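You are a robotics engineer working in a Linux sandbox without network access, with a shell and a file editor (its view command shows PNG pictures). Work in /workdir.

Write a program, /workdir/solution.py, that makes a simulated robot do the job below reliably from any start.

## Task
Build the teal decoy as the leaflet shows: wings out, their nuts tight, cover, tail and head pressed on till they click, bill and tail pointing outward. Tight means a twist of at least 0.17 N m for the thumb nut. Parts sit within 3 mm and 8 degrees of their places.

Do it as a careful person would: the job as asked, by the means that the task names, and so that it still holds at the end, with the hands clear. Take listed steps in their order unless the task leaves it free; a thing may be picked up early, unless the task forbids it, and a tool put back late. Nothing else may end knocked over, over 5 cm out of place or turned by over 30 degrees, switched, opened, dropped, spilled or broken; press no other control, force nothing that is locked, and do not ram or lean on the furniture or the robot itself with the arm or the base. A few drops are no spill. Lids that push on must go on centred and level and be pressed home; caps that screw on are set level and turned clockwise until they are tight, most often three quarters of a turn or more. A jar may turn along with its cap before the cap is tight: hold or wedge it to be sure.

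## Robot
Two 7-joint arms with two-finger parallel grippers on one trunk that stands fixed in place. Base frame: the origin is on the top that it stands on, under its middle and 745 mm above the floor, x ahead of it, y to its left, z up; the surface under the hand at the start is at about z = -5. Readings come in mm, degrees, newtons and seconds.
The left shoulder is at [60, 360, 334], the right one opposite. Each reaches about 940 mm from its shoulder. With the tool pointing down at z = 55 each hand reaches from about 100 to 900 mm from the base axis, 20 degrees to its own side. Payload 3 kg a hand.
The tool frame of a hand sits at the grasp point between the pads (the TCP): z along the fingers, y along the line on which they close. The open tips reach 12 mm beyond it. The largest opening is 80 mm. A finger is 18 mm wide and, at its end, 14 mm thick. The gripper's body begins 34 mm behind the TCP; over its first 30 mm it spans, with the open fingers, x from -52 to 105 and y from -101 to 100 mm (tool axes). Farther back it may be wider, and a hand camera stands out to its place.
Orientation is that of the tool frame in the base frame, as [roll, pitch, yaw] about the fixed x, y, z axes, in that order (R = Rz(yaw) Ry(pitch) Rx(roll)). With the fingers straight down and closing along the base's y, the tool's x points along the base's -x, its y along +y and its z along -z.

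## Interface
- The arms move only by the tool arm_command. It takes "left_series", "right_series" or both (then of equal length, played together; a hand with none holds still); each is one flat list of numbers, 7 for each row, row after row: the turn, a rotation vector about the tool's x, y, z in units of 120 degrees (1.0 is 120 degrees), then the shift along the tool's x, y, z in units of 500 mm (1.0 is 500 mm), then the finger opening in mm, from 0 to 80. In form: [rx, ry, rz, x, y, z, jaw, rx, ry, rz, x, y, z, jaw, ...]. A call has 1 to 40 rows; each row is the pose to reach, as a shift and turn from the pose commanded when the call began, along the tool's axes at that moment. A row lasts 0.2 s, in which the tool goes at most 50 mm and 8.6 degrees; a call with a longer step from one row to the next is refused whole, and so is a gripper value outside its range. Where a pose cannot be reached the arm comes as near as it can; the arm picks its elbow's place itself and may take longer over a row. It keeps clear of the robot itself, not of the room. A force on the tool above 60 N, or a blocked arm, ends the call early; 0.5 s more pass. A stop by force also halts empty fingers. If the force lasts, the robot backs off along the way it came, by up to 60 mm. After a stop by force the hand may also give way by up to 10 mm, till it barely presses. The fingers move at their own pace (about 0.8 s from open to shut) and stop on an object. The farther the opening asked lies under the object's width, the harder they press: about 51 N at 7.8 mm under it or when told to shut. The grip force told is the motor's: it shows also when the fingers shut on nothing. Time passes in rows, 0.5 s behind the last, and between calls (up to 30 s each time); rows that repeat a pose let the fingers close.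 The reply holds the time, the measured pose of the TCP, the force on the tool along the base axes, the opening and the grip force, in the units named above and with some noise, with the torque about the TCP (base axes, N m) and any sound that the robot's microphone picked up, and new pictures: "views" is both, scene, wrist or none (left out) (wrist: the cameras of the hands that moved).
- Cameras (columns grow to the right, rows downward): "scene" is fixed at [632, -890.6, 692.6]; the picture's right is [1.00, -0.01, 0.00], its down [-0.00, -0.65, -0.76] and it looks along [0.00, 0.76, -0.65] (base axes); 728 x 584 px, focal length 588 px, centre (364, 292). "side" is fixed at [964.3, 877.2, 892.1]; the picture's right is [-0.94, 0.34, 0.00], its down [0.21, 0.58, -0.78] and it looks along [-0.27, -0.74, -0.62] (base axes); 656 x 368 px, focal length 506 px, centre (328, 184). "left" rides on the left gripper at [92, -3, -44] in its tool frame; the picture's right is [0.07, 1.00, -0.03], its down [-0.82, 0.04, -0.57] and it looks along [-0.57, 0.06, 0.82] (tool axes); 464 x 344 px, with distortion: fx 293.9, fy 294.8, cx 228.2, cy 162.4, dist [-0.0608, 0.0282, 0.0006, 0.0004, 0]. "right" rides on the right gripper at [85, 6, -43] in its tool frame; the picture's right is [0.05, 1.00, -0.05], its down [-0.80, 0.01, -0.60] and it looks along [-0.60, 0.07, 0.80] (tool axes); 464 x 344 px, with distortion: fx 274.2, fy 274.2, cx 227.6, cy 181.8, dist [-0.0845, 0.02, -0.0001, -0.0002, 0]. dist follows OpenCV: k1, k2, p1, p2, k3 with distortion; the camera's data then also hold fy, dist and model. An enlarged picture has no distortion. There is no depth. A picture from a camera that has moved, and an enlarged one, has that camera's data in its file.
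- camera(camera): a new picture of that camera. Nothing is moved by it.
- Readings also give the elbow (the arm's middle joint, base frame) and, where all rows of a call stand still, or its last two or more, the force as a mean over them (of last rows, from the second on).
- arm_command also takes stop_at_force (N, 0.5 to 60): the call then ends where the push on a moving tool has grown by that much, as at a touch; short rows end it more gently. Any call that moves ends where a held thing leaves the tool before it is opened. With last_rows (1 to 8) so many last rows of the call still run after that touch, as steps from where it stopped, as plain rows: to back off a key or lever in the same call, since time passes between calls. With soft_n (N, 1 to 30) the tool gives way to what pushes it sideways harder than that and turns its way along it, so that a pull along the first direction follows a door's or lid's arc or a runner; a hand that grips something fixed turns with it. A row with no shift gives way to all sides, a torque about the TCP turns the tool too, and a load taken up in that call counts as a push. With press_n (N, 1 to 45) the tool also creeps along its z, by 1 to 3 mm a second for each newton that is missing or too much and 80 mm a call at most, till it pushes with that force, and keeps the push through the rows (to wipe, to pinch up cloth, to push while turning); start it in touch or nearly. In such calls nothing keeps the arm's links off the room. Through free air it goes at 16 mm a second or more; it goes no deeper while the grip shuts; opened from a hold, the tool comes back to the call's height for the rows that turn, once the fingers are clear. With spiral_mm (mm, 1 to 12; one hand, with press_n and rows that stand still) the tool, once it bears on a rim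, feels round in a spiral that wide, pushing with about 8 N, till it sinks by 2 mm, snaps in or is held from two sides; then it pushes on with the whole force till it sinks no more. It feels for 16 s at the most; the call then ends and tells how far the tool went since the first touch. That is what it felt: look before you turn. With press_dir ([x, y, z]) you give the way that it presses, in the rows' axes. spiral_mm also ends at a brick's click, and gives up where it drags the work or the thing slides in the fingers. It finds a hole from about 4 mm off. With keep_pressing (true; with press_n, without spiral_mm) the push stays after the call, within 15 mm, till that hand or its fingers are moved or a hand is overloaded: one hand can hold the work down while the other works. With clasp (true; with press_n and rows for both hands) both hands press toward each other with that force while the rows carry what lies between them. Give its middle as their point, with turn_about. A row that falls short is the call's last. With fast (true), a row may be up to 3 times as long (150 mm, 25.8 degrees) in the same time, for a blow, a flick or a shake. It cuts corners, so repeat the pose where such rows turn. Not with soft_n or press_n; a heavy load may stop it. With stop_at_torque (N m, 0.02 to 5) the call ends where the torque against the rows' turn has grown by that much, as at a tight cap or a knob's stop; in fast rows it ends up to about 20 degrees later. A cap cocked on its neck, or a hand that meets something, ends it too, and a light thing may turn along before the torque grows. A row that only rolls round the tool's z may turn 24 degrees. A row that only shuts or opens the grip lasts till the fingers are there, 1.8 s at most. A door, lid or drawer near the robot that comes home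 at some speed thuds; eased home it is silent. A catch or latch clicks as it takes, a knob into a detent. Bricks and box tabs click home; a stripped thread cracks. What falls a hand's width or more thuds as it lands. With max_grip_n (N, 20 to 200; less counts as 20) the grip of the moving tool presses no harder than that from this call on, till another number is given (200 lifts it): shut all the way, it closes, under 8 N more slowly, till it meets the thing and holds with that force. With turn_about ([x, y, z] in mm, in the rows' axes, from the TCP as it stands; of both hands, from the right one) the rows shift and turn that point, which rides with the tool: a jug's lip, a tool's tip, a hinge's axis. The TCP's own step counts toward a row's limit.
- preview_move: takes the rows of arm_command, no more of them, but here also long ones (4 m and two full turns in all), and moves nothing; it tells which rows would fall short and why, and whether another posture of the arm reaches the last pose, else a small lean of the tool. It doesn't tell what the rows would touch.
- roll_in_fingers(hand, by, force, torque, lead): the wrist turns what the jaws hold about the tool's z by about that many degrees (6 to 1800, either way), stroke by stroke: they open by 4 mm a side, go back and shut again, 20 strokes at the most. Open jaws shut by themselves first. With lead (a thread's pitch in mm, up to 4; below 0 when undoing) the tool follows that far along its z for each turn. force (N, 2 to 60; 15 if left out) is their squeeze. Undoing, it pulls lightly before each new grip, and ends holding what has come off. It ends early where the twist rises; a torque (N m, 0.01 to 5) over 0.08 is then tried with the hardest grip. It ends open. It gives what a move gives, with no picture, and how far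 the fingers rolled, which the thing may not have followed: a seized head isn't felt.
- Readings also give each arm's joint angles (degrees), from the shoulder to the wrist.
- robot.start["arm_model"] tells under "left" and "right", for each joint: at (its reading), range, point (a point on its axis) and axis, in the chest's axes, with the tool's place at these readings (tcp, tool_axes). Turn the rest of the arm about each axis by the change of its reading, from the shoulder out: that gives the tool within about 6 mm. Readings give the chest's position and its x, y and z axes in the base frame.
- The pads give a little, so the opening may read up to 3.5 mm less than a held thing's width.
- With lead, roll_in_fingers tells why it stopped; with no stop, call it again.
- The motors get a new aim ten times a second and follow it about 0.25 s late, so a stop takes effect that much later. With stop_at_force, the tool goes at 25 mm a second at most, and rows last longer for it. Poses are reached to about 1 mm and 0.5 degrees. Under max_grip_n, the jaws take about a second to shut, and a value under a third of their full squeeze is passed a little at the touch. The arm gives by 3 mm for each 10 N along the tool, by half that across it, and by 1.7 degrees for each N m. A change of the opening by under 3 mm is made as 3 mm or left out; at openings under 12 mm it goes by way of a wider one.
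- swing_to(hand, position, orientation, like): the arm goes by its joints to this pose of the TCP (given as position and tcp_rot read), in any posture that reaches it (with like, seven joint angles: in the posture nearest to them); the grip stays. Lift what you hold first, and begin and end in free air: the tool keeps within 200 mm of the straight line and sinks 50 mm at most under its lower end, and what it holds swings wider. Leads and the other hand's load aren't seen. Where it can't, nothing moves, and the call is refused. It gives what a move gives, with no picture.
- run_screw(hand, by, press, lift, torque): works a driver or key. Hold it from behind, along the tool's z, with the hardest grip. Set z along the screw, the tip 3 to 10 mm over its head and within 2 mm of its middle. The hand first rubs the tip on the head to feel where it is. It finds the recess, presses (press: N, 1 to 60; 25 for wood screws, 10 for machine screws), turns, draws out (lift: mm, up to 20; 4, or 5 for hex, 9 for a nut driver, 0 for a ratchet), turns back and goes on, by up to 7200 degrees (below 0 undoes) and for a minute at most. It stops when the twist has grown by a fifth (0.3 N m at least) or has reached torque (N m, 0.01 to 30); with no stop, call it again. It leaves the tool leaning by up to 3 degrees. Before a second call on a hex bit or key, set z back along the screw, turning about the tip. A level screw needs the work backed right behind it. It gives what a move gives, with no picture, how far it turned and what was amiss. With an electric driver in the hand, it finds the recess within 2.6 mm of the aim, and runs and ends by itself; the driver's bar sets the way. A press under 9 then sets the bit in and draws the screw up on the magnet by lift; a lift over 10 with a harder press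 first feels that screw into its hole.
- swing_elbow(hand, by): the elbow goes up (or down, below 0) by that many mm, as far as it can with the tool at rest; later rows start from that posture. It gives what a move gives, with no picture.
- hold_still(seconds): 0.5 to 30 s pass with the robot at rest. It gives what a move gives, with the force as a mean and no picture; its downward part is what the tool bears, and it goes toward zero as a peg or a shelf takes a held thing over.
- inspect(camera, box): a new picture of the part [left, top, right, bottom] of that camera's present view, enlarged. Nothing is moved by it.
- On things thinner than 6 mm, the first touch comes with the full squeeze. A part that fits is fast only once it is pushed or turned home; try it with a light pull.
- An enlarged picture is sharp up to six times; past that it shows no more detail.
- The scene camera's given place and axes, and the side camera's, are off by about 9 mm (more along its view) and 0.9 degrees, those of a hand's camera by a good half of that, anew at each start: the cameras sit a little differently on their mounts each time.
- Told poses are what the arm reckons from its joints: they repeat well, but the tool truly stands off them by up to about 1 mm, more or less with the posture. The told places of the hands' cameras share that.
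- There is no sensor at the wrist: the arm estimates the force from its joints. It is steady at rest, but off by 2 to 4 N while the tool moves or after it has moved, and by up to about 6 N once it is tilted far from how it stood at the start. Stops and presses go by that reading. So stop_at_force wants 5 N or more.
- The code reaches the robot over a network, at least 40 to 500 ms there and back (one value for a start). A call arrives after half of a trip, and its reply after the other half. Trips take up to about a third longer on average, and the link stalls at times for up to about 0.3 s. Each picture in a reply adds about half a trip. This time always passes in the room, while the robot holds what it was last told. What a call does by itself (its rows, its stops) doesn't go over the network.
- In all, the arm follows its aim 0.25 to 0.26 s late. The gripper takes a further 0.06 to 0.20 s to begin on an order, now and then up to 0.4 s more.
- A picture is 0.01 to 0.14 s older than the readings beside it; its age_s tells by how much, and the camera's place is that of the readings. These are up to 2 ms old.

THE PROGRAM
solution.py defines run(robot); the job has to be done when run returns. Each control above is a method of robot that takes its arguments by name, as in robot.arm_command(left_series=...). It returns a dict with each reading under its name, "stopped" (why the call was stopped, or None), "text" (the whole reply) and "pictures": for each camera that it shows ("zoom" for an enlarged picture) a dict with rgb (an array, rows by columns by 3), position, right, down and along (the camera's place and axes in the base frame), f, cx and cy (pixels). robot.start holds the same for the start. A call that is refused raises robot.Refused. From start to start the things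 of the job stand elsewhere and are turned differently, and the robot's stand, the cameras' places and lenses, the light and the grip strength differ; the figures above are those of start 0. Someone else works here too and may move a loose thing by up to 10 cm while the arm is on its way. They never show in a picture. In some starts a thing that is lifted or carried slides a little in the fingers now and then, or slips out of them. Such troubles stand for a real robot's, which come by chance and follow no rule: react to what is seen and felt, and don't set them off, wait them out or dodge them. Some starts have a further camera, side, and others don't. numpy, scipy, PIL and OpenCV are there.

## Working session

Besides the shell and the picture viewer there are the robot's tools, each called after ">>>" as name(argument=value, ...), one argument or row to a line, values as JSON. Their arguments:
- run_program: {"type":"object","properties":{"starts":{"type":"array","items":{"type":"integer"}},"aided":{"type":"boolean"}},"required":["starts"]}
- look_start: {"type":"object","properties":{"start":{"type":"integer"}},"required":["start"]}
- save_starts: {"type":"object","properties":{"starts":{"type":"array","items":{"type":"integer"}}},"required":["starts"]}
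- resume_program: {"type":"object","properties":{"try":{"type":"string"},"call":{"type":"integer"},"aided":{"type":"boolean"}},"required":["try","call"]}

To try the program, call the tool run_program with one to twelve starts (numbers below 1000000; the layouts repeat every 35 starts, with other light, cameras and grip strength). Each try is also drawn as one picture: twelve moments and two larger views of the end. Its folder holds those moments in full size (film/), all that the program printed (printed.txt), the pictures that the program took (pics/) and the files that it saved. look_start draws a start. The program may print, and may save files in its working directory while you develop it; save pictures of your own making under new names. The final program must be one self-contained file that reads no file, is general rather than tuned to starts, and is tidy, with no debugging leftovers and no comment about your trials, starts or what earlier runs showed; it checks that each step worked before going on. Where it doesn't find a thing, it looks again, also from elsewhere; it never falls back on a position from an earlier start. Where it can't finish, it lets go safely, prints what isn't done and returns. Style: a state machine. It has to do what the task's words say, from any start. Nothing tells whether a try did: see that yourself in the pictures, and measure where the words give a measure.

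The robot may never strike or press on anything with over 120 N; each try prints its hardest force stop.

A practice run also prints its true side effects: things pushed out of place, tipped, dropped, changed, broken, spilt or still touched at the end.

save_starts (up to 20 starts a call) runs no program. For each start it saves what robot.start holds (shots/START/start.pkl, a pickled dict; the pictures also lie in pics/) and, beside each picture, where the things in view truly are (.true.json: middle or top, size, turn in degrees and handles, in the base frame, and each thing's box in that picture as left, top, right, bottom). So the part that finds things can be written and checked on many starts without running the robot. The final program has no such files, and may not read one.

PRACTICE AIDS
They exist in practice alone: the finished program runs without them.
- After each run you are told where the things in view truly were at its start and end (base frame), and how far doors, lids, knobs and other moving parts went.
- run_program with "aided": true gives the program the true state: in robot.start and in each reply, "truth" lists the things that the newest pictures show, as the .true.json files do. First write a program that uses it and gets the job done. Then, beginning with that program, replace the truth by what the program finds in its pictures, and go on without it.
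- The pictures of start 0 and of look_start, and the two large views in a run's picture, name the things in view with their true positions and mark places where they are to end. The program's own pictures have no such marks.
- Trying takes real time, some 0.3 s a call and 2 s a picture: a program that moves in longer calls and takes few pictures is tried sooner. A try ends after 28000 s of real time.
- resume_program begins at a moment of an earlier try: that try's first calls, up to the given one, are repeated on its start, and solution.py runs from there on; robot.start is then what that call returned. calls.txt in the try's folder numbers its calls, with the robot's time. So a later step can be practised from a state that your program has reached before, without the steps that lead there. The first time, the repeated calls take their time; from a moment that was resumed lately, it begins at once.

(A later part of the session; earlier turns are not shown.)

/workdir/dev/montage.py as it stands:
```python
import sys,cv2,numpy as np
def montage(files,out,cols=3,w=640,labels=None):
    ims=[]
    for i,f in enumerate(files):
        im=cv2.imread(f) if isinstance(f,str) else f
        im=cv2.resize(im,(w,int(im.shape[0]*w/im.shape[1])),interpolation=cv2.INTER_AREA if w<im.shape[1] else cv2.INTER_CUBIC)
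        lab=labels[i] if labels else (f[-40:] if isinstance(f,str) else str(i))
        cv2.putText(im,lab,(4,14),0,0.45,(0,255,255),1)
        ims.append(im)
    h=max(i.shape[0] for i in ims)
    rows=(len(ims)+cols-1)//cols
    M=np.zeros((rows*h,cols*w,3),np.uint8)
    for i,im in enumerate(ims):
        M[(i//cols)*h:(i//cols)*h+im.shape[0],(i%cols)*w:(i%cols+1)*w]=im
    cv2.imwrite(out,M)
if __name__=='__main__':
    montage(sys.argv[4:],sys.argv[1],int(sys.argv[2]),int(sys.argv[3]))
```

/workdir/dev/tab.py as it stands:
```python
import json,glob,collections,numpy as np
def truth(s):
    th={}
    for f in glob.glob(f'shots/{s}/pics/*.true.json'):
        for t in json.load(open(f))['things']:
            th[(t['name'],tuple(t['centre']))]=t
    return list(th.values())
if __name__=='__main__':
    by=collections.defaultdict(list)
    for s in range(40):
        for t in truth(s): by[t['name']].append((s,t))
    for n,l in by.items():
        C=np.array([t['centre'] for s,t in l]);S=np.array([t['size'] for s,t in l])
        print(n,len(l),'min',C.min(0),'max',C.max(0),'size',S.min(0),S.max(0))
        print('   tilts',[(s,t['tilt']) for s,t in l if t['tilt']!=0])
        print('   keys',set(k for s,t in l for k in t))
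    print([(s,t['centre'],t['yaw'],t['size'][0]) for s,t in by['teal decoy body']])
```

```bash
cd /workdir && cat > dev/tab2.py <<'E'
from tab import *
for s in range(40):
    T=truth(s)
    for t in T:
        if 'size' not in t: print(s,t)
for s in range(40):
    T=truth(s)
    b=[t for t in T if t['name']=='teal decoy body'][0]
    h=[t for t in T if t['name']=='decoy head'][0]
    bat=[t for t in T if t['name']=='decoy battery pack'][0]
    w=[t for t in T if t['name']=='decoy wing'][0]
    import os
    print(s,b['centre'],b['yaw'],b['size'],b['foot_top_z'],'| head',h['centre'],h['size'],h['yaw'],h['tilt'],'| bat',bat['size'],w['size'],os.path.exists(f'shots/{s}/pics/000_side.png'), json.load(open(f'shots/{s}/pics/000_scene.json'))['position'])
E
PYTHONPATH=dev python3 dev/tab2.py
```

```text
2 {'name': 'orange t-shirt', 'centre': [604.0, 709.0, 20.0], 'corners': [[640.0, 578.0, -5.0], [698.0, 771.0, 25.0], [583.0, 848.0, 16.0], [501.0, 637.0, 2.0]], 'top_z': 62.0, 'own_corners': [[640.0, 578.0, -5.0], [629.0, 806.0, -6.0], [512.0, 710.0, -3.0], [555.0, 635.0, -6.0]], 'lies_open': 0.18, 'neck': [529.0, 739.0, 6.0], 'box': [410, 40, 484, 148]}
15 {'name': 'orange t-shirt', 'centre': [541.0, 733.0, 25.0], 'corners': [[586.0, 605.0, 0.0], [629.0, 802.0, 30.0], [508.0, 870.0, 21.0], [443.0, 654.0, 7.0]], 'top_z': 67.0, 'own_corners': [[586.0, 605.0, 0.0], [557.0, 831.0, -1.0], [448.0, 728.0, 2.0], [497.0, 656.0, -1.0]], 'lies_open': 0.18, 'neck': [463.0, 758.0, 11.0], 'box': [183, 165, 393, 309]}
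26 {'name': 'orange t-shirt', 'centre': [498.0, 760.0, 23.0], 'corners': [[552.0, 636.0, -3.0], [581.0, 836.0, 27.0], [455.0, 895.0, 18.0], [406.0, 674.0, 4.0]], 'top_z': 64.0, 'own_corners': [[552.0, 636.0, -3.0], [507.0, 859.0, -4.0], [406.0, 748.0, -1.0], [460.0, 680.0, -4.0]], 'lies_open': 0.18, 'neck': [418.0, 779.0, 8.0], 'box': [379, -11, 468, 93]}
32 {'name': 'orange t-shirt', 'centre': [599.0, 698.0, 21.0], 'corners': [[635.0, 568.0, -5.0], [692.0, 761.0, 25.0], [576.0, 838.0, 16.0], [496.0, 626.0, 2.0]], 'top_z': 63.0, 'own_corners': [[635.0, 568.0, -5.0], [622.0, 795.0, -5.0], [506.0, 699.0, -3.0], [550.0, 624.0, -6.0]], 'lies_open': 0.18, 'neck': [523.0, 729.0, 6.0], 'box': [441, 118, 468, 144]}
33 {'name': 'orange t-shirt', 'centre': [483.0, 686.0, 20.0], 'corners': [[540.0, 564.0, -6.0], [564.0, 764.0, 25.0], [437.0, 820.0, 16.0], [393.0, 598.0, 2.0]], 'top_z': 62.0, 'own_corners': [[540.0, 564.0, -6.0], [490.0, 786.0, -6.0], [391.0, 672.0, -3.0], [447.0, 605.0, -6.0]], 'lies_open': 0.18, 'neck': [403.0, 703.0, 6.0], 'box': [461, 75, 485, 106]}
0 [534.0, -32.0, 42.0] -107.0 [264.0, 128.0, 94.0] [-5.0, 89.0] | head [465.0, 182.0, 25.0] [83.0, 40.0, 61.0] 153.0 93 | bat [29.0, 27.0, 55.0] [64.0, 165.0, 13.0] True [632.0, -890.6, 692.6]
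1 [598.0, -22.0, 46.0] 11.0 [269.0, 131.0, 96.0] [-2.0, 94.0] | head [450.0, 232.0, 27.0] [85.0, 40.0, 63.0] -7.0 94 | bat [30.0, 28.0, 56.0] [65.0, 168.0, 13.0] True [27.9, -165.4, 894.3]
2 [547.0, 53.0, 41.0] 1.0 [271.0, 132.0, 97.0] [-7.0, 90.0] | head [521.0, 299.0, 24.0] [85.0, 41.0, 63.0] -61.0 94 | bat [30.0, 28.0, 56.0] [66.0, 169.0, 14.0] True [1118.4, -693.8, 679.7]
3 [552.0, 47.0, 38.0] -98.0 [261.0, 127.0, 93.0] [-8.0, 85.0] | head [441.0, 260.0, 15.0] [82.0, 39.0, 61.0] -73.0 122 | bat [29.0, 27.0, 54.0] [63.0, 163.0, 13.0] True [1024.5, 691.8, 681.9]
4 [501.0, 40.0, 45.0] -44.0 [270.0, 131.0, 96.0] [-3.0, 93.0] | head [553.0, 236.0, 41.0] [85.0, 40.0, 63.0] -172.0 0 | bat [30.0, 28.0, 56.0] [66.0, 169.0, 13.0] True [830.8, -632.4, 834.8]
5 [467.0, -83.0, 41.0] -162.0 [279.0, 136.0, 100.0] [-8.0, 91.0] | head [592.0, 115.0, 10.0] [88.0, 42.0, 65.0] -96.0 94 | bat [31.0, 29.0, 58.0] [68.0, 175.0, 14.0] True [1047.8, -452.7, 812.9]
6 [588.0, 41.0, 46.0] 160.0 [270.0, 131.0, 97.0] [-3.0, 94.0] | head [488.0, 285.0, 28.0] [85.0, 41.0, 63.0] 147.0 94 | bat [30.0, 28.0, 56.0] [66.0, 169.0, 14.0] True [1178.6, 536.0, 697.6]
7 [602.0, -20.0, 44.0] 19.0 [269.0, 131.0, 96.0] [-5.0, 92.0] | head [467.0, 236.0, 25.0] [85.0, 40.0, 62.0] -17.0 94 | bat [30.0, 28.0, 56.0] [65.0, 168.0, 13.0] True [1456.8, -1111.7, 1055.7]
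8 [668.0, 52.0, 47.0] -94.0 [279.0, 135.0, 99.0] [-3.0, 97.0] | head [525.0, 210.0, 16.0] [88.0, 42.0, 65.0] -112.0 94 | bat [31.0, 29.0, 58.0] [68.0, 174.0, 14.0] True [1021.7, 590.2, 848.7]
9 [446.0, 45.0, 47.0] -179.0 [273.0, 133.0, 98.0] [-2.0, 96.0] | head [475.0, 220.0, 18.0] [86.0, 41.0, 63.0] -96.0 93 | bat [30.0, 28.0, 57.0] [66.0, 171.0, 14.0] True [1045.7, 1046.1, 873.6]
10 [634.0, 115.0, 42.0] -125.0 [266.0, 129.0, 95.0] [-5.0, 90.0] | head [472.0, 306.0, 24.0] [84.0, 40.0, 62.0] 48.0 94 | bat [29.0, 28.0, 55.0] [64.0, 166.0, 13.0] True [1328.6, -388.3, 724.1]
11 [570.0, -62.0, 42.0] 177.0 [264.0, 128.0, 94.0] [-5.0, 89.0] | head [494.0, 260.0, 24.0] [83.0, 40.0, 61.0] 77.0 94 | bat [29.0, 27.0, 55.0] [64.0, 165.0, 13.0] True [1120.5, -933.6, 897.5]
12 [590.0, 81.0, 49.0] 96.0 [275.0, 134.0, 98.0] [0.0, 98.0] | head [475.0, 314.0, 44.0] [87.0, 41.0, 64.0] 89.0 0 | bat [30.0, 29.0, 57.0] [67.0, 172.0, 14.0] True [953.5, 477.3, 960.9]
13 [490.0, -19.0, 41.0] 77.0 [269.0, 130.0, 96.0] [-7.0, 89.0] | head [473.0, 233.0, 23.0] [85.0, 40.0, 62.0] 18.0 94 | bat [30.0, 28.0, 56.0] [65.0, 168.0, 13.0] True [1075.9, 593.5, 669.4]
14 [493.0, 81.0, 41.0] -106.0 [270.0, 131.0, 96.0] [-7.0, 89.0] | head [486.0, 331.0, 24.0] [85.0, 40.0, 63.0] 86.0 94 | bat [30.0, 28.0, 56.0] [65.0, 168.0, 13.0] True [1043.4, 675.5, 705.0]
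15 [574.0, 42.0, 44.0] 159.0 [259.0, 126.0, 92.0] [-2.0, 90.0] | head [477.0, 263.0, 28.0] [82.0, 39.0, 60.0] -19.0 94 | bat [29.0, 27.0, 54.0] [63.0, 162.0, 13.0] True [1280.2, 904.8, 1161.4]
16 [556.0, 59.0, 40.0] 8.0 [276.0, 134.0, 99.0] [-9.0, 89.0] | head [462.0, 349.0, 21.0] [87.0, 41.0, 64.0] 98.0 88 | bat [31.0, 29.0, 57.0] [67.0, 173.0, 14.0] True [1521.3, -1102.8, 988.7]
17 [603.0, 7.0, 48.0] -1.0 [278.0, 135.0, 99.0] [-2.0, 97.0] | head [467.0, 264.0, 27.0] [88.0, 42.0, 65.0] 175.0 92 | bat [31.0, 29.0, 58.0] [68.0, 174.0, 14.0] True [875.2, -442.3, 979.6]
18 [476.0, 86.0, 39.0] 92.0 [262.0, 127.0, 94.0] [-8.0, 86.0] | head [488.0, 271.0, 22.0] [83.0, 39.0, 61.0] -14.0 94 | bat [29.0, 27.0, 54.0] [64.0, 164.0, 13.0] True [1063.0, 567.4, 889.4]
19 [653.0, 22.0, 44.0] -155.0 [276.0, 134.0, 99.0] [-5.0, 93.0] | head [460.0, 182.0, 24.0] [87.0, 41.0, 64.0] 105.0 87 | bat [31.0, 29.0, 57.0] [67.0, 173.0, 14.0] True [946.4, -718.3, 635.2]
20 [627.0, 53.0, 39.0] 95.0 [275.0, 134.0, 98.0] [-10.0, 88.0] | head [433.0, 259.0, 19.0] [87.0, 41.0, 64.0] -55.0 108 | bat [30.0, 29.0, 57.0] [67.0, 172.0, 14.0] True [879.6, -497.9, 776.9]
21 [659.0, 60.0, 39.0] 91.0 [265.0, 129.0, 95.0] [-8.0, 86.0] | head [493.0, 322.0, 22.0] [84.0, 40.0, 62.0] 115.0 94 | bat [29.0, 27.0, 55.0] [64.0, 166.0, 13.0] True [1068.1, 631.2, 694.7]
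22 [555.0, 21.0, 43.0] -168.0 [270.0, 131.0, 97.0] [-6.0, 91.0] | head [525.0, 212.0, 13.0] [85.0, 41.0, 63.0] -147.0 94 | bat [30.0, 28.0, 56.0] [66.0, 169.0, 14.0] True [-121.6, 108.2, 821.7]
23 [569.0, 6.0, 39.0] 168.0 [262.0, 127.0, 94.0] [-8.0, 86.0] | head [554.0, 199.0, 18.0] [83.0, 39.0, 61.0] -170.0 77 | bat [29.0, 27.0, 54.0] [64.0, 164.0, 13.0] True [959.7, -428.2, 940.7]
24 [602.0, -12.0, 44.0] 172.0 [263.0, 128.0, 94.0] [-3.0, 91.0] | head [532.0, 217.0, 39.0] [83.0, 39.0, 61.0] -88.0 0 | bat [29.0, 27.0, 54.0] [64.0, 164.0, 13.0] True [1032.8, 465.2, 808.3]
25 [529.0, 39.0, 47.0] -172.0 [280.0, 136.0, 100.0] [-3.0, 97.0] | head [512.0, 168.0, 22.0] [88.0, 42.0, 65.0] -178.0 83 | bat [31.0, 29.0, 58.0] [68.0, 175.0, 14.0] True [1014.1, -423.5, 838.2]
26 [525.0, 86.0, 42.0] 98.0 [262.0, 127.0, 94.0] [-5.0, 89.0] | head [461.0, 272.0, 14.0] [83.0, 39.0, 61.0] -91.0 93 | bat [29.0, 27.0, 54.0] [64.0, 164.0, 13.0] True [1365.7, 838.1, 844.3]
27 [627.0, -7.0, 39.0] 13.0 [268.0, 130.0, 96.0] [-9.0, 87.0] | head [570.0, 151.0, 9.0] [85.0, 40.0, 62.0] 65.0 94 | bat [30.0, 28.0, 56.0] [65.0, 168.0, 13.0] True [1296.0, 506.9, 1093.7]
28 [513.0, -6.0, 43.0] -19.0 [259.0, 126.0, 92.0] [-3.0, 89.0] | head [517.0, 181.0, 23.0] [82.0, 39.0, 60.0] -145.0 76 | bat [29.0, 27.0, 54.0] [63.0, 162.0, 13.0] True [1045.4, -432.4, 906.2]
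29 [488.0, -17.0, 38.0] -173.0 [261.0, 127.0, 93.0] [-9.0, 84.0] | head [528.0, 187.0, 9.0] [82.0, 39.0, 61.0] 150.0 94 | bat [29.0, 27.0, 54.0] [63.0, 163.0, 13.0] True [1041.1, -991.5, 782.0]
30 [687.0, -40.0, 46.0] -87.0 [260.0, 126.0, 93.0] [0.0, 92.0] | head [537.0, 191.0, 21.0] [82.0, 39.0, 60.0] -20.0 112 | bat [29.0, 27.0, 54.0] [63.0, 162.0, 13.0] True [1034.6, 593.3, 729.5]
31 [487.0, -5.0, 44.0] -63.0 [265.0, 129.0, 95.0] [-3.0, 91.0] | head [444.0, 204.0, 27.0] [84.0, 40.0, 62.0] -57.0 94 | bat [29.0, 27.0, 55.0] [64.0, 166.0, 13.0] True [1040.5, 584.6, 722.5]
32 [641.0, 19.0, 41.0] -32.0 [265.0, 129.0, 95.0] [-7.0, 88.0] | head [608.0, 179.0, 11.0] [83.0, 40.0, 61.0] 142.0 94 | bat [29.0, 27.0, 55.0] [64.0, 165.0, 13.0] True [1217.7, 362.2, 738.6]
33 [544.0, 29.0, 41.0] -158.0 [268.0, 130.0, 96.0] [-7.0, 89.0] | head [501.0, 236.0, 37.0] [84.0, 40.0, 62.0] -164.0 0 | bat [30.0, 28.0, 56.0] [65.0, 167.0, 13.0] True [1002.6, 680.2, 701.2]
34 [580.0, 52.0, 39.0] -161.0 [271.0, 131.0, 97.0] [-10.0, 87.0] | head [418.0, 371.0, 21.0] [85.0, 41.0, 63.0] -4.0 94 | bat [30.0, 28.0, 56.0] [66.0, 169.0, 14.0] True [937.0, 1330.4, 1249.7]
35 [534.0, -32.0, 42.0] -106.0 [264.0, 128.0, 94.0] [-5.0, 89.0] | head [465.0, 183.0, 25.0] [83.0, 40.0, 61.0] 153.0 93 | bat [29.0, 27.0, 55.0] [64.0, 165.0, 13.0] True [1006.1, -735.2, 1234.6]
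36 [598.0, -22.0, 46.0] 11.0 [269.0, 131.0, 96.0] [-2.0, 94.0] | head [450.0, 232.0, 27.0] [85.0, 40.0, 63.0] -7.0 94 | bat [30.0, 28.0, 56.0] [65.0, 168.0, 13.0] True [906.5, -489.7, 870.3]
37 [547.0, 53.0, 41.0] 1.0 [271.0, 132.0, 97.0] [-7.0, 90.0] | head [522.0, 299.0, 24.0] [85.0, 41.0, 63.0] -61.0 94 | bat [30.0, 28.0, 56.0] [66.0, 169.0, 14.0] True [952.1, 464.7, 982.0]
38 [552.0, 47.0, 38.0] -98.0 [261.0, 127.0, 93.0] [-8.0, 85.0] | head [454.0, 264.0, 19.0] [82.0, 39.0, 61.0] -60.0 96 | bat [29.0, 27.0, 54.0] [63.0, 163.0, 13.0] True [1139.4, -464.9, 653.9]
39 [501.0, 40.0, 45.0] -44.0 [270.0, 131.0, 96.0] [-3.0, 93.0] | head [553.0, 236.0, 41.0] [85.0, 40.0, 63.0] -172.0 0 | bat [30.0, 28.0, 56.0] [66.0, 169.0, 13.0] True [875.1, -511.0, 916.1]
```

```bash
cd /workdir && cat > dev/lib0.py <<'E'
import numpy as np, pickle
from scipy.spatial.transform import Rotation as Rot
def pose(r,h):
    return np.array(r[h+'_position'],float), Rot.from_euler('xyz',r[h+'_tcp_rot'],degrees=True).as_matrix()
def Rz(a): return Rot.from_euler('z',a,degrees=True).as_matrix()
def Ry(a): return Rot.from_euler('y',a,degrees=True).as_matrix()
def Rx(a): return Rot.from_euler('x',a,degrees=True).as_matrix()
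DOWN=np.diag([-1.,1,-1])
class B:
    def __init__(s,robot):
        s.robot=robot; s.r=robot.start; s.jaw={'left':80,'right':80}; s.n=0
    def move(s,h,p=None,R=None,jaw=None,step=45,**kw):
        p0,R0=pose(s.r,h)
        p=p0 if p is None else np.array(p,float); R=R0 if R is None else R
        if jaw is not None: s.jaw[h]=jaw
        d=R0.T@(p-p0); rv=Rot.from_matrix(R0.T@R).as_rotvec(degrees=True)
        n=int(max(1,np.ceil(np.linalg.norm(d)/step),np.ceil(np.linalg.norm(rv)/8)))
        rows=[]
        for i in range(1,n+1): rows+=list(rv*i/n/120)+list(d*i/n/500)+[s.jaw[h]]
        s.r=s.robot.arm_command(**{h+'_series':[float(v) for v in rows]},**kw)
        if s.r['stopped']: print('STOP',s.r['stopped'])
        return s.r
    def save(s,name,r):
        pickle.dump(r,open(name+'.pkl','wb'))
E
cat dev/lib0.py > solution.py; cat >> solution.py <<'E'
def run(robot):
    b=B(robot)
    print([k for k in dir(robot) if not k.startswith('_')])
    print(robot.start.get('truth'))
    r=b.move('left',[450,560,450]); print(r['text']); print(r.keys())
    r=b.move('right',[450,-500,450])
    r=robot.camera(camera='scene'); print(r['text'],r.keys())
    r=robot.inspect(camera='scene',box=[405,50,690,295]); print(r['text'],r.keys())
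    print({a:(v.shape if a=='rgb' else v) for a,v in r['pictures']['zoom'].items()})
    # look at the leaflet with the right hand
    r=b.move('right',[480,-60,330],Rz(170)@DOWN@Ry(-20)); print(r['text'])
    r=robot.camera(camera='right')
    r=robot.inspect(camera='right',box=[0,0,464,344]); 
    print({a:(v.shape if a=='rgb' else v) for a,v in r['pictures']['zoom'].items()})
    r=robot.inspect(camera='right',box=[116,86,348,258]); 
    print({a:(v.shape if a=='rgb' else v) for a,v in r['pictures']['zoom'].items()})
    r=robot.inspect(camera='right',box=[200,86,300,258]); 
    print({a:(v.shape if a=='rgb' else v) for a,v in r['pictures']['zoom'].items()})
E
```

```text
(no output)
```

>>> run_program(
  starts=[6],
  aided=true,
)

```text
start 6: the program ran to its end; ended at 14 s after 9 calls; force stops 0; side effects: none; picture: runs/004_start6/film.png
truly, at the start (base frame, mm): teal decoy body middle [588.0, 41.0, 46.0], turned 160.0 degrees; decoy battery pack middle [710.0, 342.0, 25.0], turned -11.0 degrees; wing motor middle [653.0, 417.0, 32.0], turned 18.0 degrees; remote receiver middle [646.0, 222.0, 15.0], turned -103.0 degrees; decoy wing middle [513.0, -282.0, 12.0], turned -175.0 degrees; decoy wing middle [537.0, -133.0, 15.0], turned 83.0 degrees; back cover middle [578.0, 293.0, 22.0], turned 124.0 degrees; thumb nut middle [642.0, -190.0, 16.0], turned 27.0 degrees; thumb nut middle [638.0, -270.0, 16.0], turned -129.0 degrees; decoy tail middle [468.0, 389.0, 25.0], turned -75.0 degrees; decoy head middle [488.0, 285.0, 28.0], turned 147.0 degrees; wing board middle [544.0, -226.0, 6.0], turned 70.0 degrees; orange parts board middle [553.0, 349.0, 4.0], turned 93.0 degrees
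truly, at the end (base frame, mm): teal decoy body middle [588.0, 41.0, 46.0], turned 160.0 degrees; decoy battery pack middle [710.0, 342.0, 25.0], turned -11.0 degrees; wing motor middle [653.0, 417.0, 32.0], turned 18.0 degrees; remote receiver middle [646.0, 222.0, 15.0], turned -103.0 degrees; decoy wing middle [513.0, -282.0, 12.0], turned -175.0 degrees; decoy wing middle [537.0, -133.0, 15.0], turned 83.0 degrees; back cover middle [578.0, 293.0, 22.0], turned 124.0 degrees; thumb nut middle [642.0, -190.0, 16.0], turned 27.0 degrees; thumb nut middle [638.0, -270.0, 16.0], turned -129.0 degrees; decoy tail middle [468.0, 389.0, 25.0], turned -75.0 degrees; decoy head middle [488.0, 285.0, 28.0], turned 147.0 degrees; wing board middle [544.0, -226.0, 6.0], turned 70.0 degrees; decoy leaflet middle [169.0, 25.0, 130.0], turned 86.0 degrees
, -0.1, 334.1]
chest axes: [[1.0, 0.0001, 0.0], [-0.0001, 1.0, 0.0], [0.0, 0.0, 1.0]]
dict_keys(['stopped', 'text', 'time_s', 'left_position', 'left_tcp_rot', 'left_ft_force', 'left_wrist_torque', 'left_width', 'left_finger_force', 'left_joint angles', 'left_elbow', 'right_position', 'right_tcp_rot', 'right_ft_force', 'right_wrist_torque', 'right_width', 'right_finger_force', 'right_joint angles', 'right_elbow', "left joints allow a turn about the tool's z of", 'chest position', 'chest axes', 'truth', 'pictures'])
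taken dict_keys(['stopped', 'text', 'taken', 'truth', 'pictures'])
2.38 times; it has an f, cx and cy of its own dict_keys(['stopped', 'text', '2.38 times; it has an f, cx and cy of its own', 'truth', 'pictures'])
{'position': array([1178.6,  536. ,  697.6]), 'right': array([-0.6818,  0.7316,  0.    ]), 'down': array([ 0.4563,  0.4252, -0.7817]), 'along': array([-0.5718, -0.5329, -0.6237]), 'f': 1536.9, 'cx': -73.4, 'cy': 576.8, 'age_s': 0.119, 'rgb': (584, 728, 3)}
time_s: 11.8
left_position: [449.8, 560.0, 449.9]
left_tcp_rot: [-180.0, -0.1, 179.9]
left_ft_force: [-1.2, 0.4, 0.2]
left_wrist_torque: [-0.06, -0.15, 0.01]
left_width: 80.1
left_finger_force: 0.1
left_joint angles: [-9.3, -23.0, -15.0, 124.3, -5.9, 78.1, -22.0]
left_elbow: [7.0, 372.9, 656.0]
right_position: [480.0, -59.2, 329.9]
right_tcp_rot: [179.9, 19.9, -10.1]
right_ft_force: [0.2, 2.6, 0.7]
right_wrist_torque: [-0.21, 0.26, 0.27]
right_width: 80.1
right_finger_force: 0.1
right_joint angles: [42.9, 3.8, -12.3, 112.5, 13.8, 79.6, -143.8]
right_elbow: [146.1, -304.0, 644.1]
right joints allow a turn about the tool's z of: [260.0, -60.0]
chest position: [-0.2, -0.1, 334.1]
chest axes: [[1.0, 0.0, 0.0], [0.0, 1.0, 0.0], [0.0, 0.0, 1.0]]
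{'position': array([569.8, -78.3, 342.8]), 'right': array([-0.1649, -0.985 ,  0.0504]), 'down': array([-0.5179,  0.13  ,  0.8455]), 'along': array([-0.8394,  0.1133, -0.5315]), 'f': 252.1, 'cx': 220.2, 'cy': 167.3, 'age_s': 0.107, 'rgb': (348, 464, 3)}
{'position': array([569.8, -78.3, 342.8]), 'right': array([-0.1649, -0.985 ,  0.0504]), 'down': array([-0.5179,  0.13  ,  0.8455]), 'along': array([-0.8394,  0.1133, -0.5315]), 'f': 522.5, 'cx': 208.8, 'cy': 158.9, 'age_s': 0.122, 'rgb': (348, 464, 3)}
{'position': array([569.8, -78.3, 342.8]), 'right': array([-0.1649, -0.985 ,  0.0504]), 'down': array([-0.5179,  0.13  ,  0.8455]), 'along': array([-0.8394,  0.1133, -0.5315]), 'f': 531.7, 'cx': 172.9, 'cy': 158.6, 'age_s': 0.104, 'rgb': (348, 464, 3)}
```

```bash
cd /workdir && ls -R runs/004_start6; cat runs/004_start6/calls.txt; head -c 3000 runs/004_start6/printed.txt
```

```text
runs/004_start6:
calls.txt
film
film.png
pics
printed.txt
solution.py

runs/004_start6/film:
00_0s.png
01_0s.png
02_5s.png
03_5s.png
04_5s.png
05_6s.png
06_6s.png
07_12s.png
08_12s.png
09_12s.png
10_14s.png
11_14s.png

runs/004_start6/pics:
000_left.json
000_left.png
000_right.json
000_right.png
000_scene.json
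000_scene.png
000_side.json
000_side.png
004_scene.json
004_scene.png
005_zoom.json
005_zoom.png
008_right.json
008_right.png
009_zoom.json
009_zoom.png
010_zoom.json
010_zoom.png
011_zoom.json
011_zoom.png
1 2.1 s arm_command
2 5.3 s arm_command
3 5.7 s camera
4 6.3 s inspect
5 11.8 s arm_command
6 12.2 s camera
7 12.7 s inspect
8 13.3 s inspect
9 13.9 s inspect
['Refused', 'start']
[{'name': 'teal decoy body', 'centre': [588.0, 41.0, 46.0], 'size': [270.0, 131.0, 97.0], 'yaw': 160.0, 'tilt': 0, 'foot_top_z': [-3.0, 94.0]}, {'name': 'decoy battery pack', 'centre': [710.0, 342.0, 25.0], 'size': [30.0, 28.0, 56.0], 'yaw': -11.0, 'tilt': 0, 'foot_top_z': [-3.0, 53.0]}, {'name': 'wing motor', 'centre': [653.0, 417.0, 32.0], 'size': [27.0, 33.0, 44.0], 'yaw': 18.0, 'tilt': 0, 'foot_top_z': [10.0, 55.0]}, {'name': 'remote receiver', 'centre': [646.0, 222.0, 15.0], 'size': [14.0, 25.0, 35.0], 'yaw': -103.0, 'tilt': 0, 'foot_top_z': [-3.0, 32.0]}, {'name': 'decoy wing', 'centre': [513.0, -282.0, 12.0], 'size': [66.0, 169.0, 14.0], 'yaw': -175.0, 'tilt': 4, 'foot_top_z': [0.0, 25.0]}, {'name': 'decoy wing', 'centre': [537.0, -133.0, 15.0], 'size': [66.0, 169.0, 14.0], 'yaw': 83.0, 'tilt': 0, 'foot_top_z': [8.0, 22.0]}, {'name': 'back cover', 'centre': [578.0, 293.0, 22.0], 'size': [104.0, 50.0, 23.0], 'yaw': 124.0, 'tilt': 0, 'foot_top_z': [10.0, 33.0]}, {'name': 'thumb nut', 'centre': [642.0, -190.0, 16.0], 'size': [24.0, 24.0, 14.0], 'yaw': 27.0, 'tilt': 0, 'foot_top_z': [9.0, 23.0]}, {'name': 'thumb nut', 'centre': [638.0, -270.0, 16.0], 'size': [24.0, 24.0, 14.0], 'yaw': -129.0, 'tilt': 0, 'foot_top_z': [9.0, 23.0]}, {'name': 'decoy tail', 'centre': [468.0, 389.0, 25.0], 'size': [78.0, 42.0, 30.0], 'yaw': -75.0, 'tilt': 0, 'foot_top_z': [10.0, 40.0]}, {'name': 'decoy head',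 'centre': [488.0, 285.0, 28.0], 'size': [85.0, 41.0, 63.0], 'yaw': 147.0, 'tilt': 94, 'foot_top_z': [6.0, 51.0]}, {'name': 'wing board', 'centre': [544.0, -226.0, 6.0], 'size': [193.0, 291.0, 17.0], 'yaw': 70.0, 'tilt': 0, 'foot_top_z': [-3.0, 14.0]}, {'name': 'orange parts board', 'centre': [553.0, 349.0, 4.0], 'size': [187.0, 253.0, 13.0], 'yaw': 93.0, 'tilt': 0, 'foot_top_z': [-3.0, 10.0]}]
time_s: 2.1
left_position: [449.6, 560.4, 449.7]
left_tcp_rot: [-179.9, -0.1, 179.9]
left_ft_force: [-1.1, 0.3, 0.8]
left_wrist_torque: [0.02, -0.12, -0.02]
left_width: 80.1
left_finger_force: 0.1
left_joint angles: [-9.3, -23.0, -15.1, 124.2, -5.8, 78.2, -22.1]
left_elbow: [7.0, 372.9, 656.0]
right_position: [536.5, -185.4, 322.3]
right_tcp_rot: [180.0, 0.0, 180.0]
right_ft_force: [0.0, 0.1, 0.0]
right_wrist_torque: [-0.02, 0.02, 0.03]
right_width: 80.1
right_finger_force: 0.0
right_joint angles: [14.4, -6.2, 5.6, 127.3, 0.7, 58.9, 19.6]
right_elbow: [103.7, -340.0, 656.9]
left joints allow a turn about the tool's z of: [240.0, -150.0]
chest position: [-0.2, -0.1, 334.1]
chest axes: [[1.0, 0.0001, 0.0], [-0.0001, 1.0, 0.0], [0.0, 0.0, 1.0]]
dict_keys(['stopped', 'text', 'time_s', 'left_position', 'left_tcp_rot', 'left_ft_force', 'left_wrist_torque', 'left_width', 'left_finger_force', 'left_joint angles', 'left_elbow', 'right_position', 'right_tcp_rot', 'right_ft_force', 'right_wrist_torque', 'right_width', 'right_finger_force', 'right_joint angles', 'right_elbow', "left joints allow a turn about the tool's z of", 'chest position', 'chest axes', 'tru
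```

View /workdir/runs/004_start6/pics/005_zoom.png

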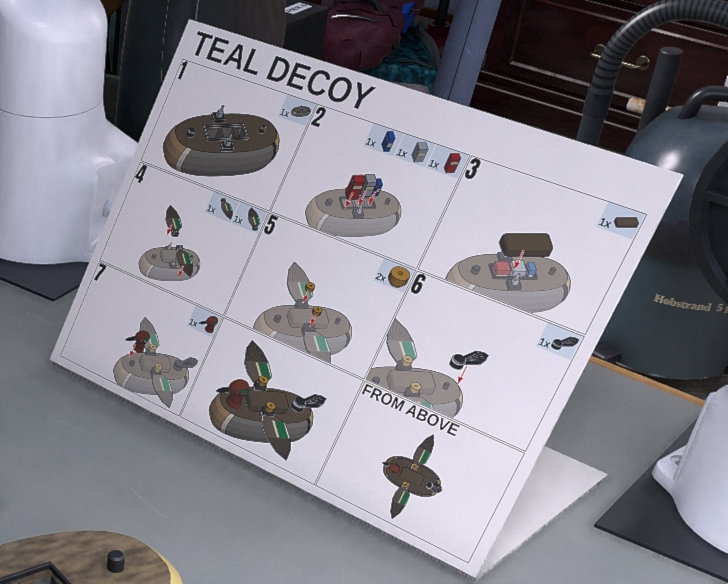

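```bash
cd /workdir && python3 dev/montage.py tmp/m1.png 2 600 runs/004_start6/pics/0{08_right,09_zoom,10_zoom,11_zoom}.png
```

```text
(no output)
```

View /workdir/tmp/m1.png

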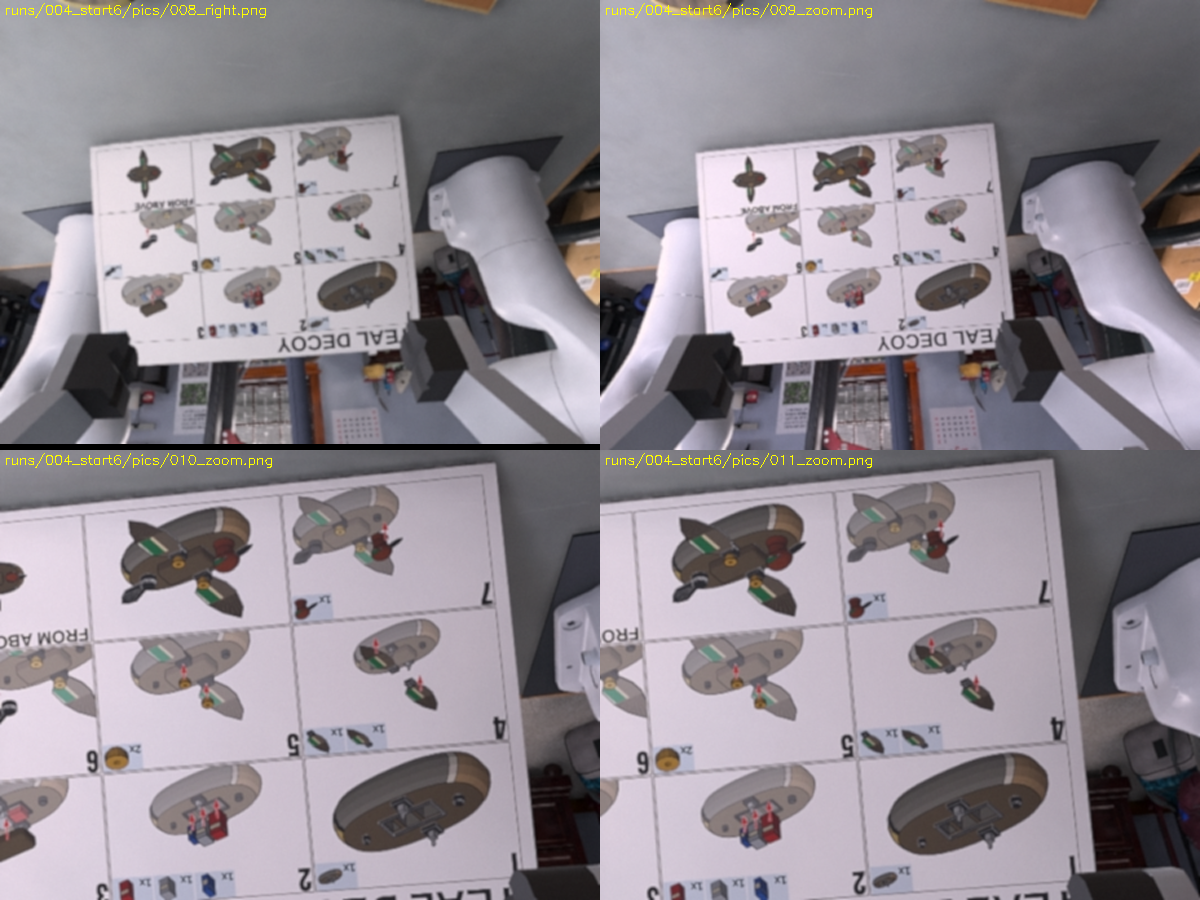

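```bash
cd /workdir && cat >> dev/lib0.py <<'E'
def cam_in_tool(r,h):
    p,R=pose(r,h); c=r['pictures'][h]
    return R.T@(c['position']-p), R.T@np.array([c['right'],c['down'],c['along']]).T
def project(c,P):
    q=(np.asarray(P,float)-c['position'])@np.array([c['right'],c['down'],c['along']]).T
    x,y=q[...,0]/q[...,2],q[...,1]/q[...,2]
    if 'dist' in c:
        k1,k2,p1,p2,k3=c['dist']; r2=x*x+y*y; g=1+k1*r2+k2*r2*r2
        x,y=x*g+2*p1*x*y+p2*(r2+2*x*x), y*g+p1*(r2+2*y*y)+2*p2*x*y
    return np.stack([c['f']*x+c['cx'],c.get('fy',c['f'])*y+c['cy']],-1)
class B2(B):
    def __init__(s,robot):
        super().__init__(robot); s.ct={h:cam_in_tool(robot.start,h) for h in ('left','right')}; s.c0=robot.start['pictures']; s.k=0
    def aim(s,h,P,dist,yaw,tilt=0):
        # camera looks at P from dist; tilt 0 = straight down
        t,Rc=s.ct[h]
        Rw=Rz(yaw)@Ry(-tilt)@np.array([[0,1,0],[1,0,0],[0,0,-1.]]).T
        R=Rw@Rc.T; p=np.array(P)-Rw[:,2]*dist-R@t
        return s.move(h,p,R)
    def zoom(s,h,P,half,name):
        t,Rc=s.ct[h]; p,R=pose(s.r,h); W=R@Rc
        c=dict(s.c0[h]); c.update(position=p+R@t,right=W[:,0],down=W[:,1],along=W[:,2])
        u=project(c,P); w=half*c['f']/np.linalg.norm(np.array(P)-c['position'])
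        r=s.robot.inspect(camera=h,box=[int(max(0,u[0]-w)),int(max(0,u[1]-w*.75)),int(min(463,u[0]+w)),int(min(343,u[1]+w*.75))])
        s.k+=1; s.save(f'z{s.k:02d}_{name}',r); return r
E
cat dev/lib0.py > solution.py; cat >> solution.py <<'E'
def run(robot):
    b=B2(robot)
    T={t['name']:t for t in robot.start['truth']}
    r=b.move('left',[450,560,450])
    r=b.move('right',[450,-500,450])
    for (u,v) in [(380,180),(540,250),(190,230),(320,280),(460,360),(140,340),(270,400),(420,470)]:
        x=(u+73.4)/1536.9*robot.start['pictures']['scene']['f']+364; y=(v-576.8)/1536.9*robot.start['pictures']['scene']['f']+292
        robot.inspect(camera='scene',box=[int(x-36),int(y-28),int(x+36),int(y+28)])
    B_=T['teal decoy body']; c=np.array(B_['centre']); c[2]=B_['foot_top_z'][1]-25
    ax=Rz(B_['yaw'])[:,0]
    b.aim('right',c,220,0,0)
    b.zoom('right',c,150,'body'); b.zoom('right',c,70,'bay'); b.zoom('right',c+ax*90,40,'a');b.zoom('right',c-ax*90,40,'b')
    b.aim('right',c,220,70,50)
    b.zoom('right',c,150,'body'); b.zoom('right',c,70,'bay'); b.zoom('right',c+ax*90,40,'a');b.zoom('right',c-ax*90,40,'b')
    b.zoom('right',c+Rz(B_['yaw'])[:,1]*40+[0,0,10],30,'post')
E
```

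```text
(no output)
```

>>> run_program(
  starts=[6],
  aided=true,
)

```text
start 6: the program ran to its end; ended at 24 s after 21 calls; force stops 0; side effects: none; picture: runs/005_start6/film.png
truly, at the start (base frame, mm): teal decoy body middle [588.0, 41.0, 46.0], turned 160.0 degrees; decoy battery pack middle [710.0, 342.0, 25.0], turned -11.0 degrees; wing motor middle [653.0, 417.0, 32.0], turned 18.0 degrees; remote receiver middle [646.0, 222.0, 15.0], turned -103.0 degrees; decoy wing middle [513.0, -282.0, 12.0], turned -175.0 degrees; decoy wing middle [537.0, -133.0, 15.0], turned 83.0 degrees; back cover middle [578.0, 293.0, 22.0], turned 124.0 degrees; thumb nut middle [642.0, -190.0, 16.0], turned 27.0 degrees; thumb nut middle [638.0, -270.0, 16.0], turned -129.0 degrees; decoy tail middle [468.0, 389.0, 25.0], turned -75.0 degrees; decoy head middle [488.0, 285.0, 28.0], turned 147.0 degrees; wing board middle [544.0, -226.0, 6.0], turned 70.0 degrees; orange parts board middle [553.0, 349.0, 4.0], turned 93.0 degrees
truly, at the end (base frame, mm): teal decoy body middle [588.0, 41.0, 46.0], turned 160.0 degrees; decoy battery pack middle [710.0, 342.0, 25.0], turned -11.0 degrees; wing motor middle [653.0, 417.0, 32.0], turned 18.0 degrees; remote receiver middle [646.0, 222.0, 15.0], turned -103.0 degrees; decoy wing middle [513.0, -282.0, 12.0], turned -175.0 degrees; decoy wing middle [537.0, -133.0, 15.0], turned 83.0 degrees; back cover middle [578.0, 293.0, 22.0], turned 124.0 degrees; thumb nut middle [642.0, -190.0, 16.0], turned 27.0 degrees; thumb nut middle [638.0, -270.0, 16.0], turned -129.0 degrees; decoy tail middle [468.0, 389.0, 25.0], turned -75.0 degrees; decoy head middle [488.0, 285.0, 28.0], turned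 147.0 degrees; wing board middle [544.0, -226.0, 6.0], turned 70.0 degrees; decoy leaflet middle [169.0, 25.0, 130.0], turned 86.0 degrees; orange parts board middle [553.0, 349.0, 4.0], turned 93.0 degrees
```

```bash
cd /workdir && ls runs/005_start6 runs/005_start6/pics | head -70 | tr '\n' ' '; F=($(ls runs/005_start6/pics/*zoom.png)); python3 dev/montage.py tmp/m1.png 3 600 ${F[@]:0:8};  python3 dev/montage.py tmp/m2.png 3 600 ${F[@]:8:9}
```

```text
runs/005_start6: calls.txt film film.png pics printed.txt solution.py z01_body.pkl z02_bay.pkl z03_a.pkl z04_b.pkl z05_body.pkl z06_bay.pkl z07_a.pkl z08_b.pkl z09_post.pkl  runs/005_start6/pics: 000_left.json 000_left.png 000_right.json 000_right.png 000_scene.json 000_scene.png 000_side.json 000_side.png 004_zoom.json 004_zoom.png 005_zoom.json 005_zoom.png 006_zoom.json 006_zoom.png 007_zoom.json 007_zoom.png 008_zoom.json 008_zoom.png 009_zoom.json 009_zoom.png 010_zoom.json 010_zoom.png 011_zoom.json 011_zoom.png 014_zoom.json 014_zoom.png 015_zoom.json 015_zoom.png 016_zoom.json 016_zoom.png 017_zoom.json 017_zoom.png 020_zoom.json 020_zoom.png 021_zoom.json 021_zoom.png 022_zoom.json 022_zoom.png 023_zoom.json 023_zoom.png 024_zoom.json 024_zoom.png 
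```

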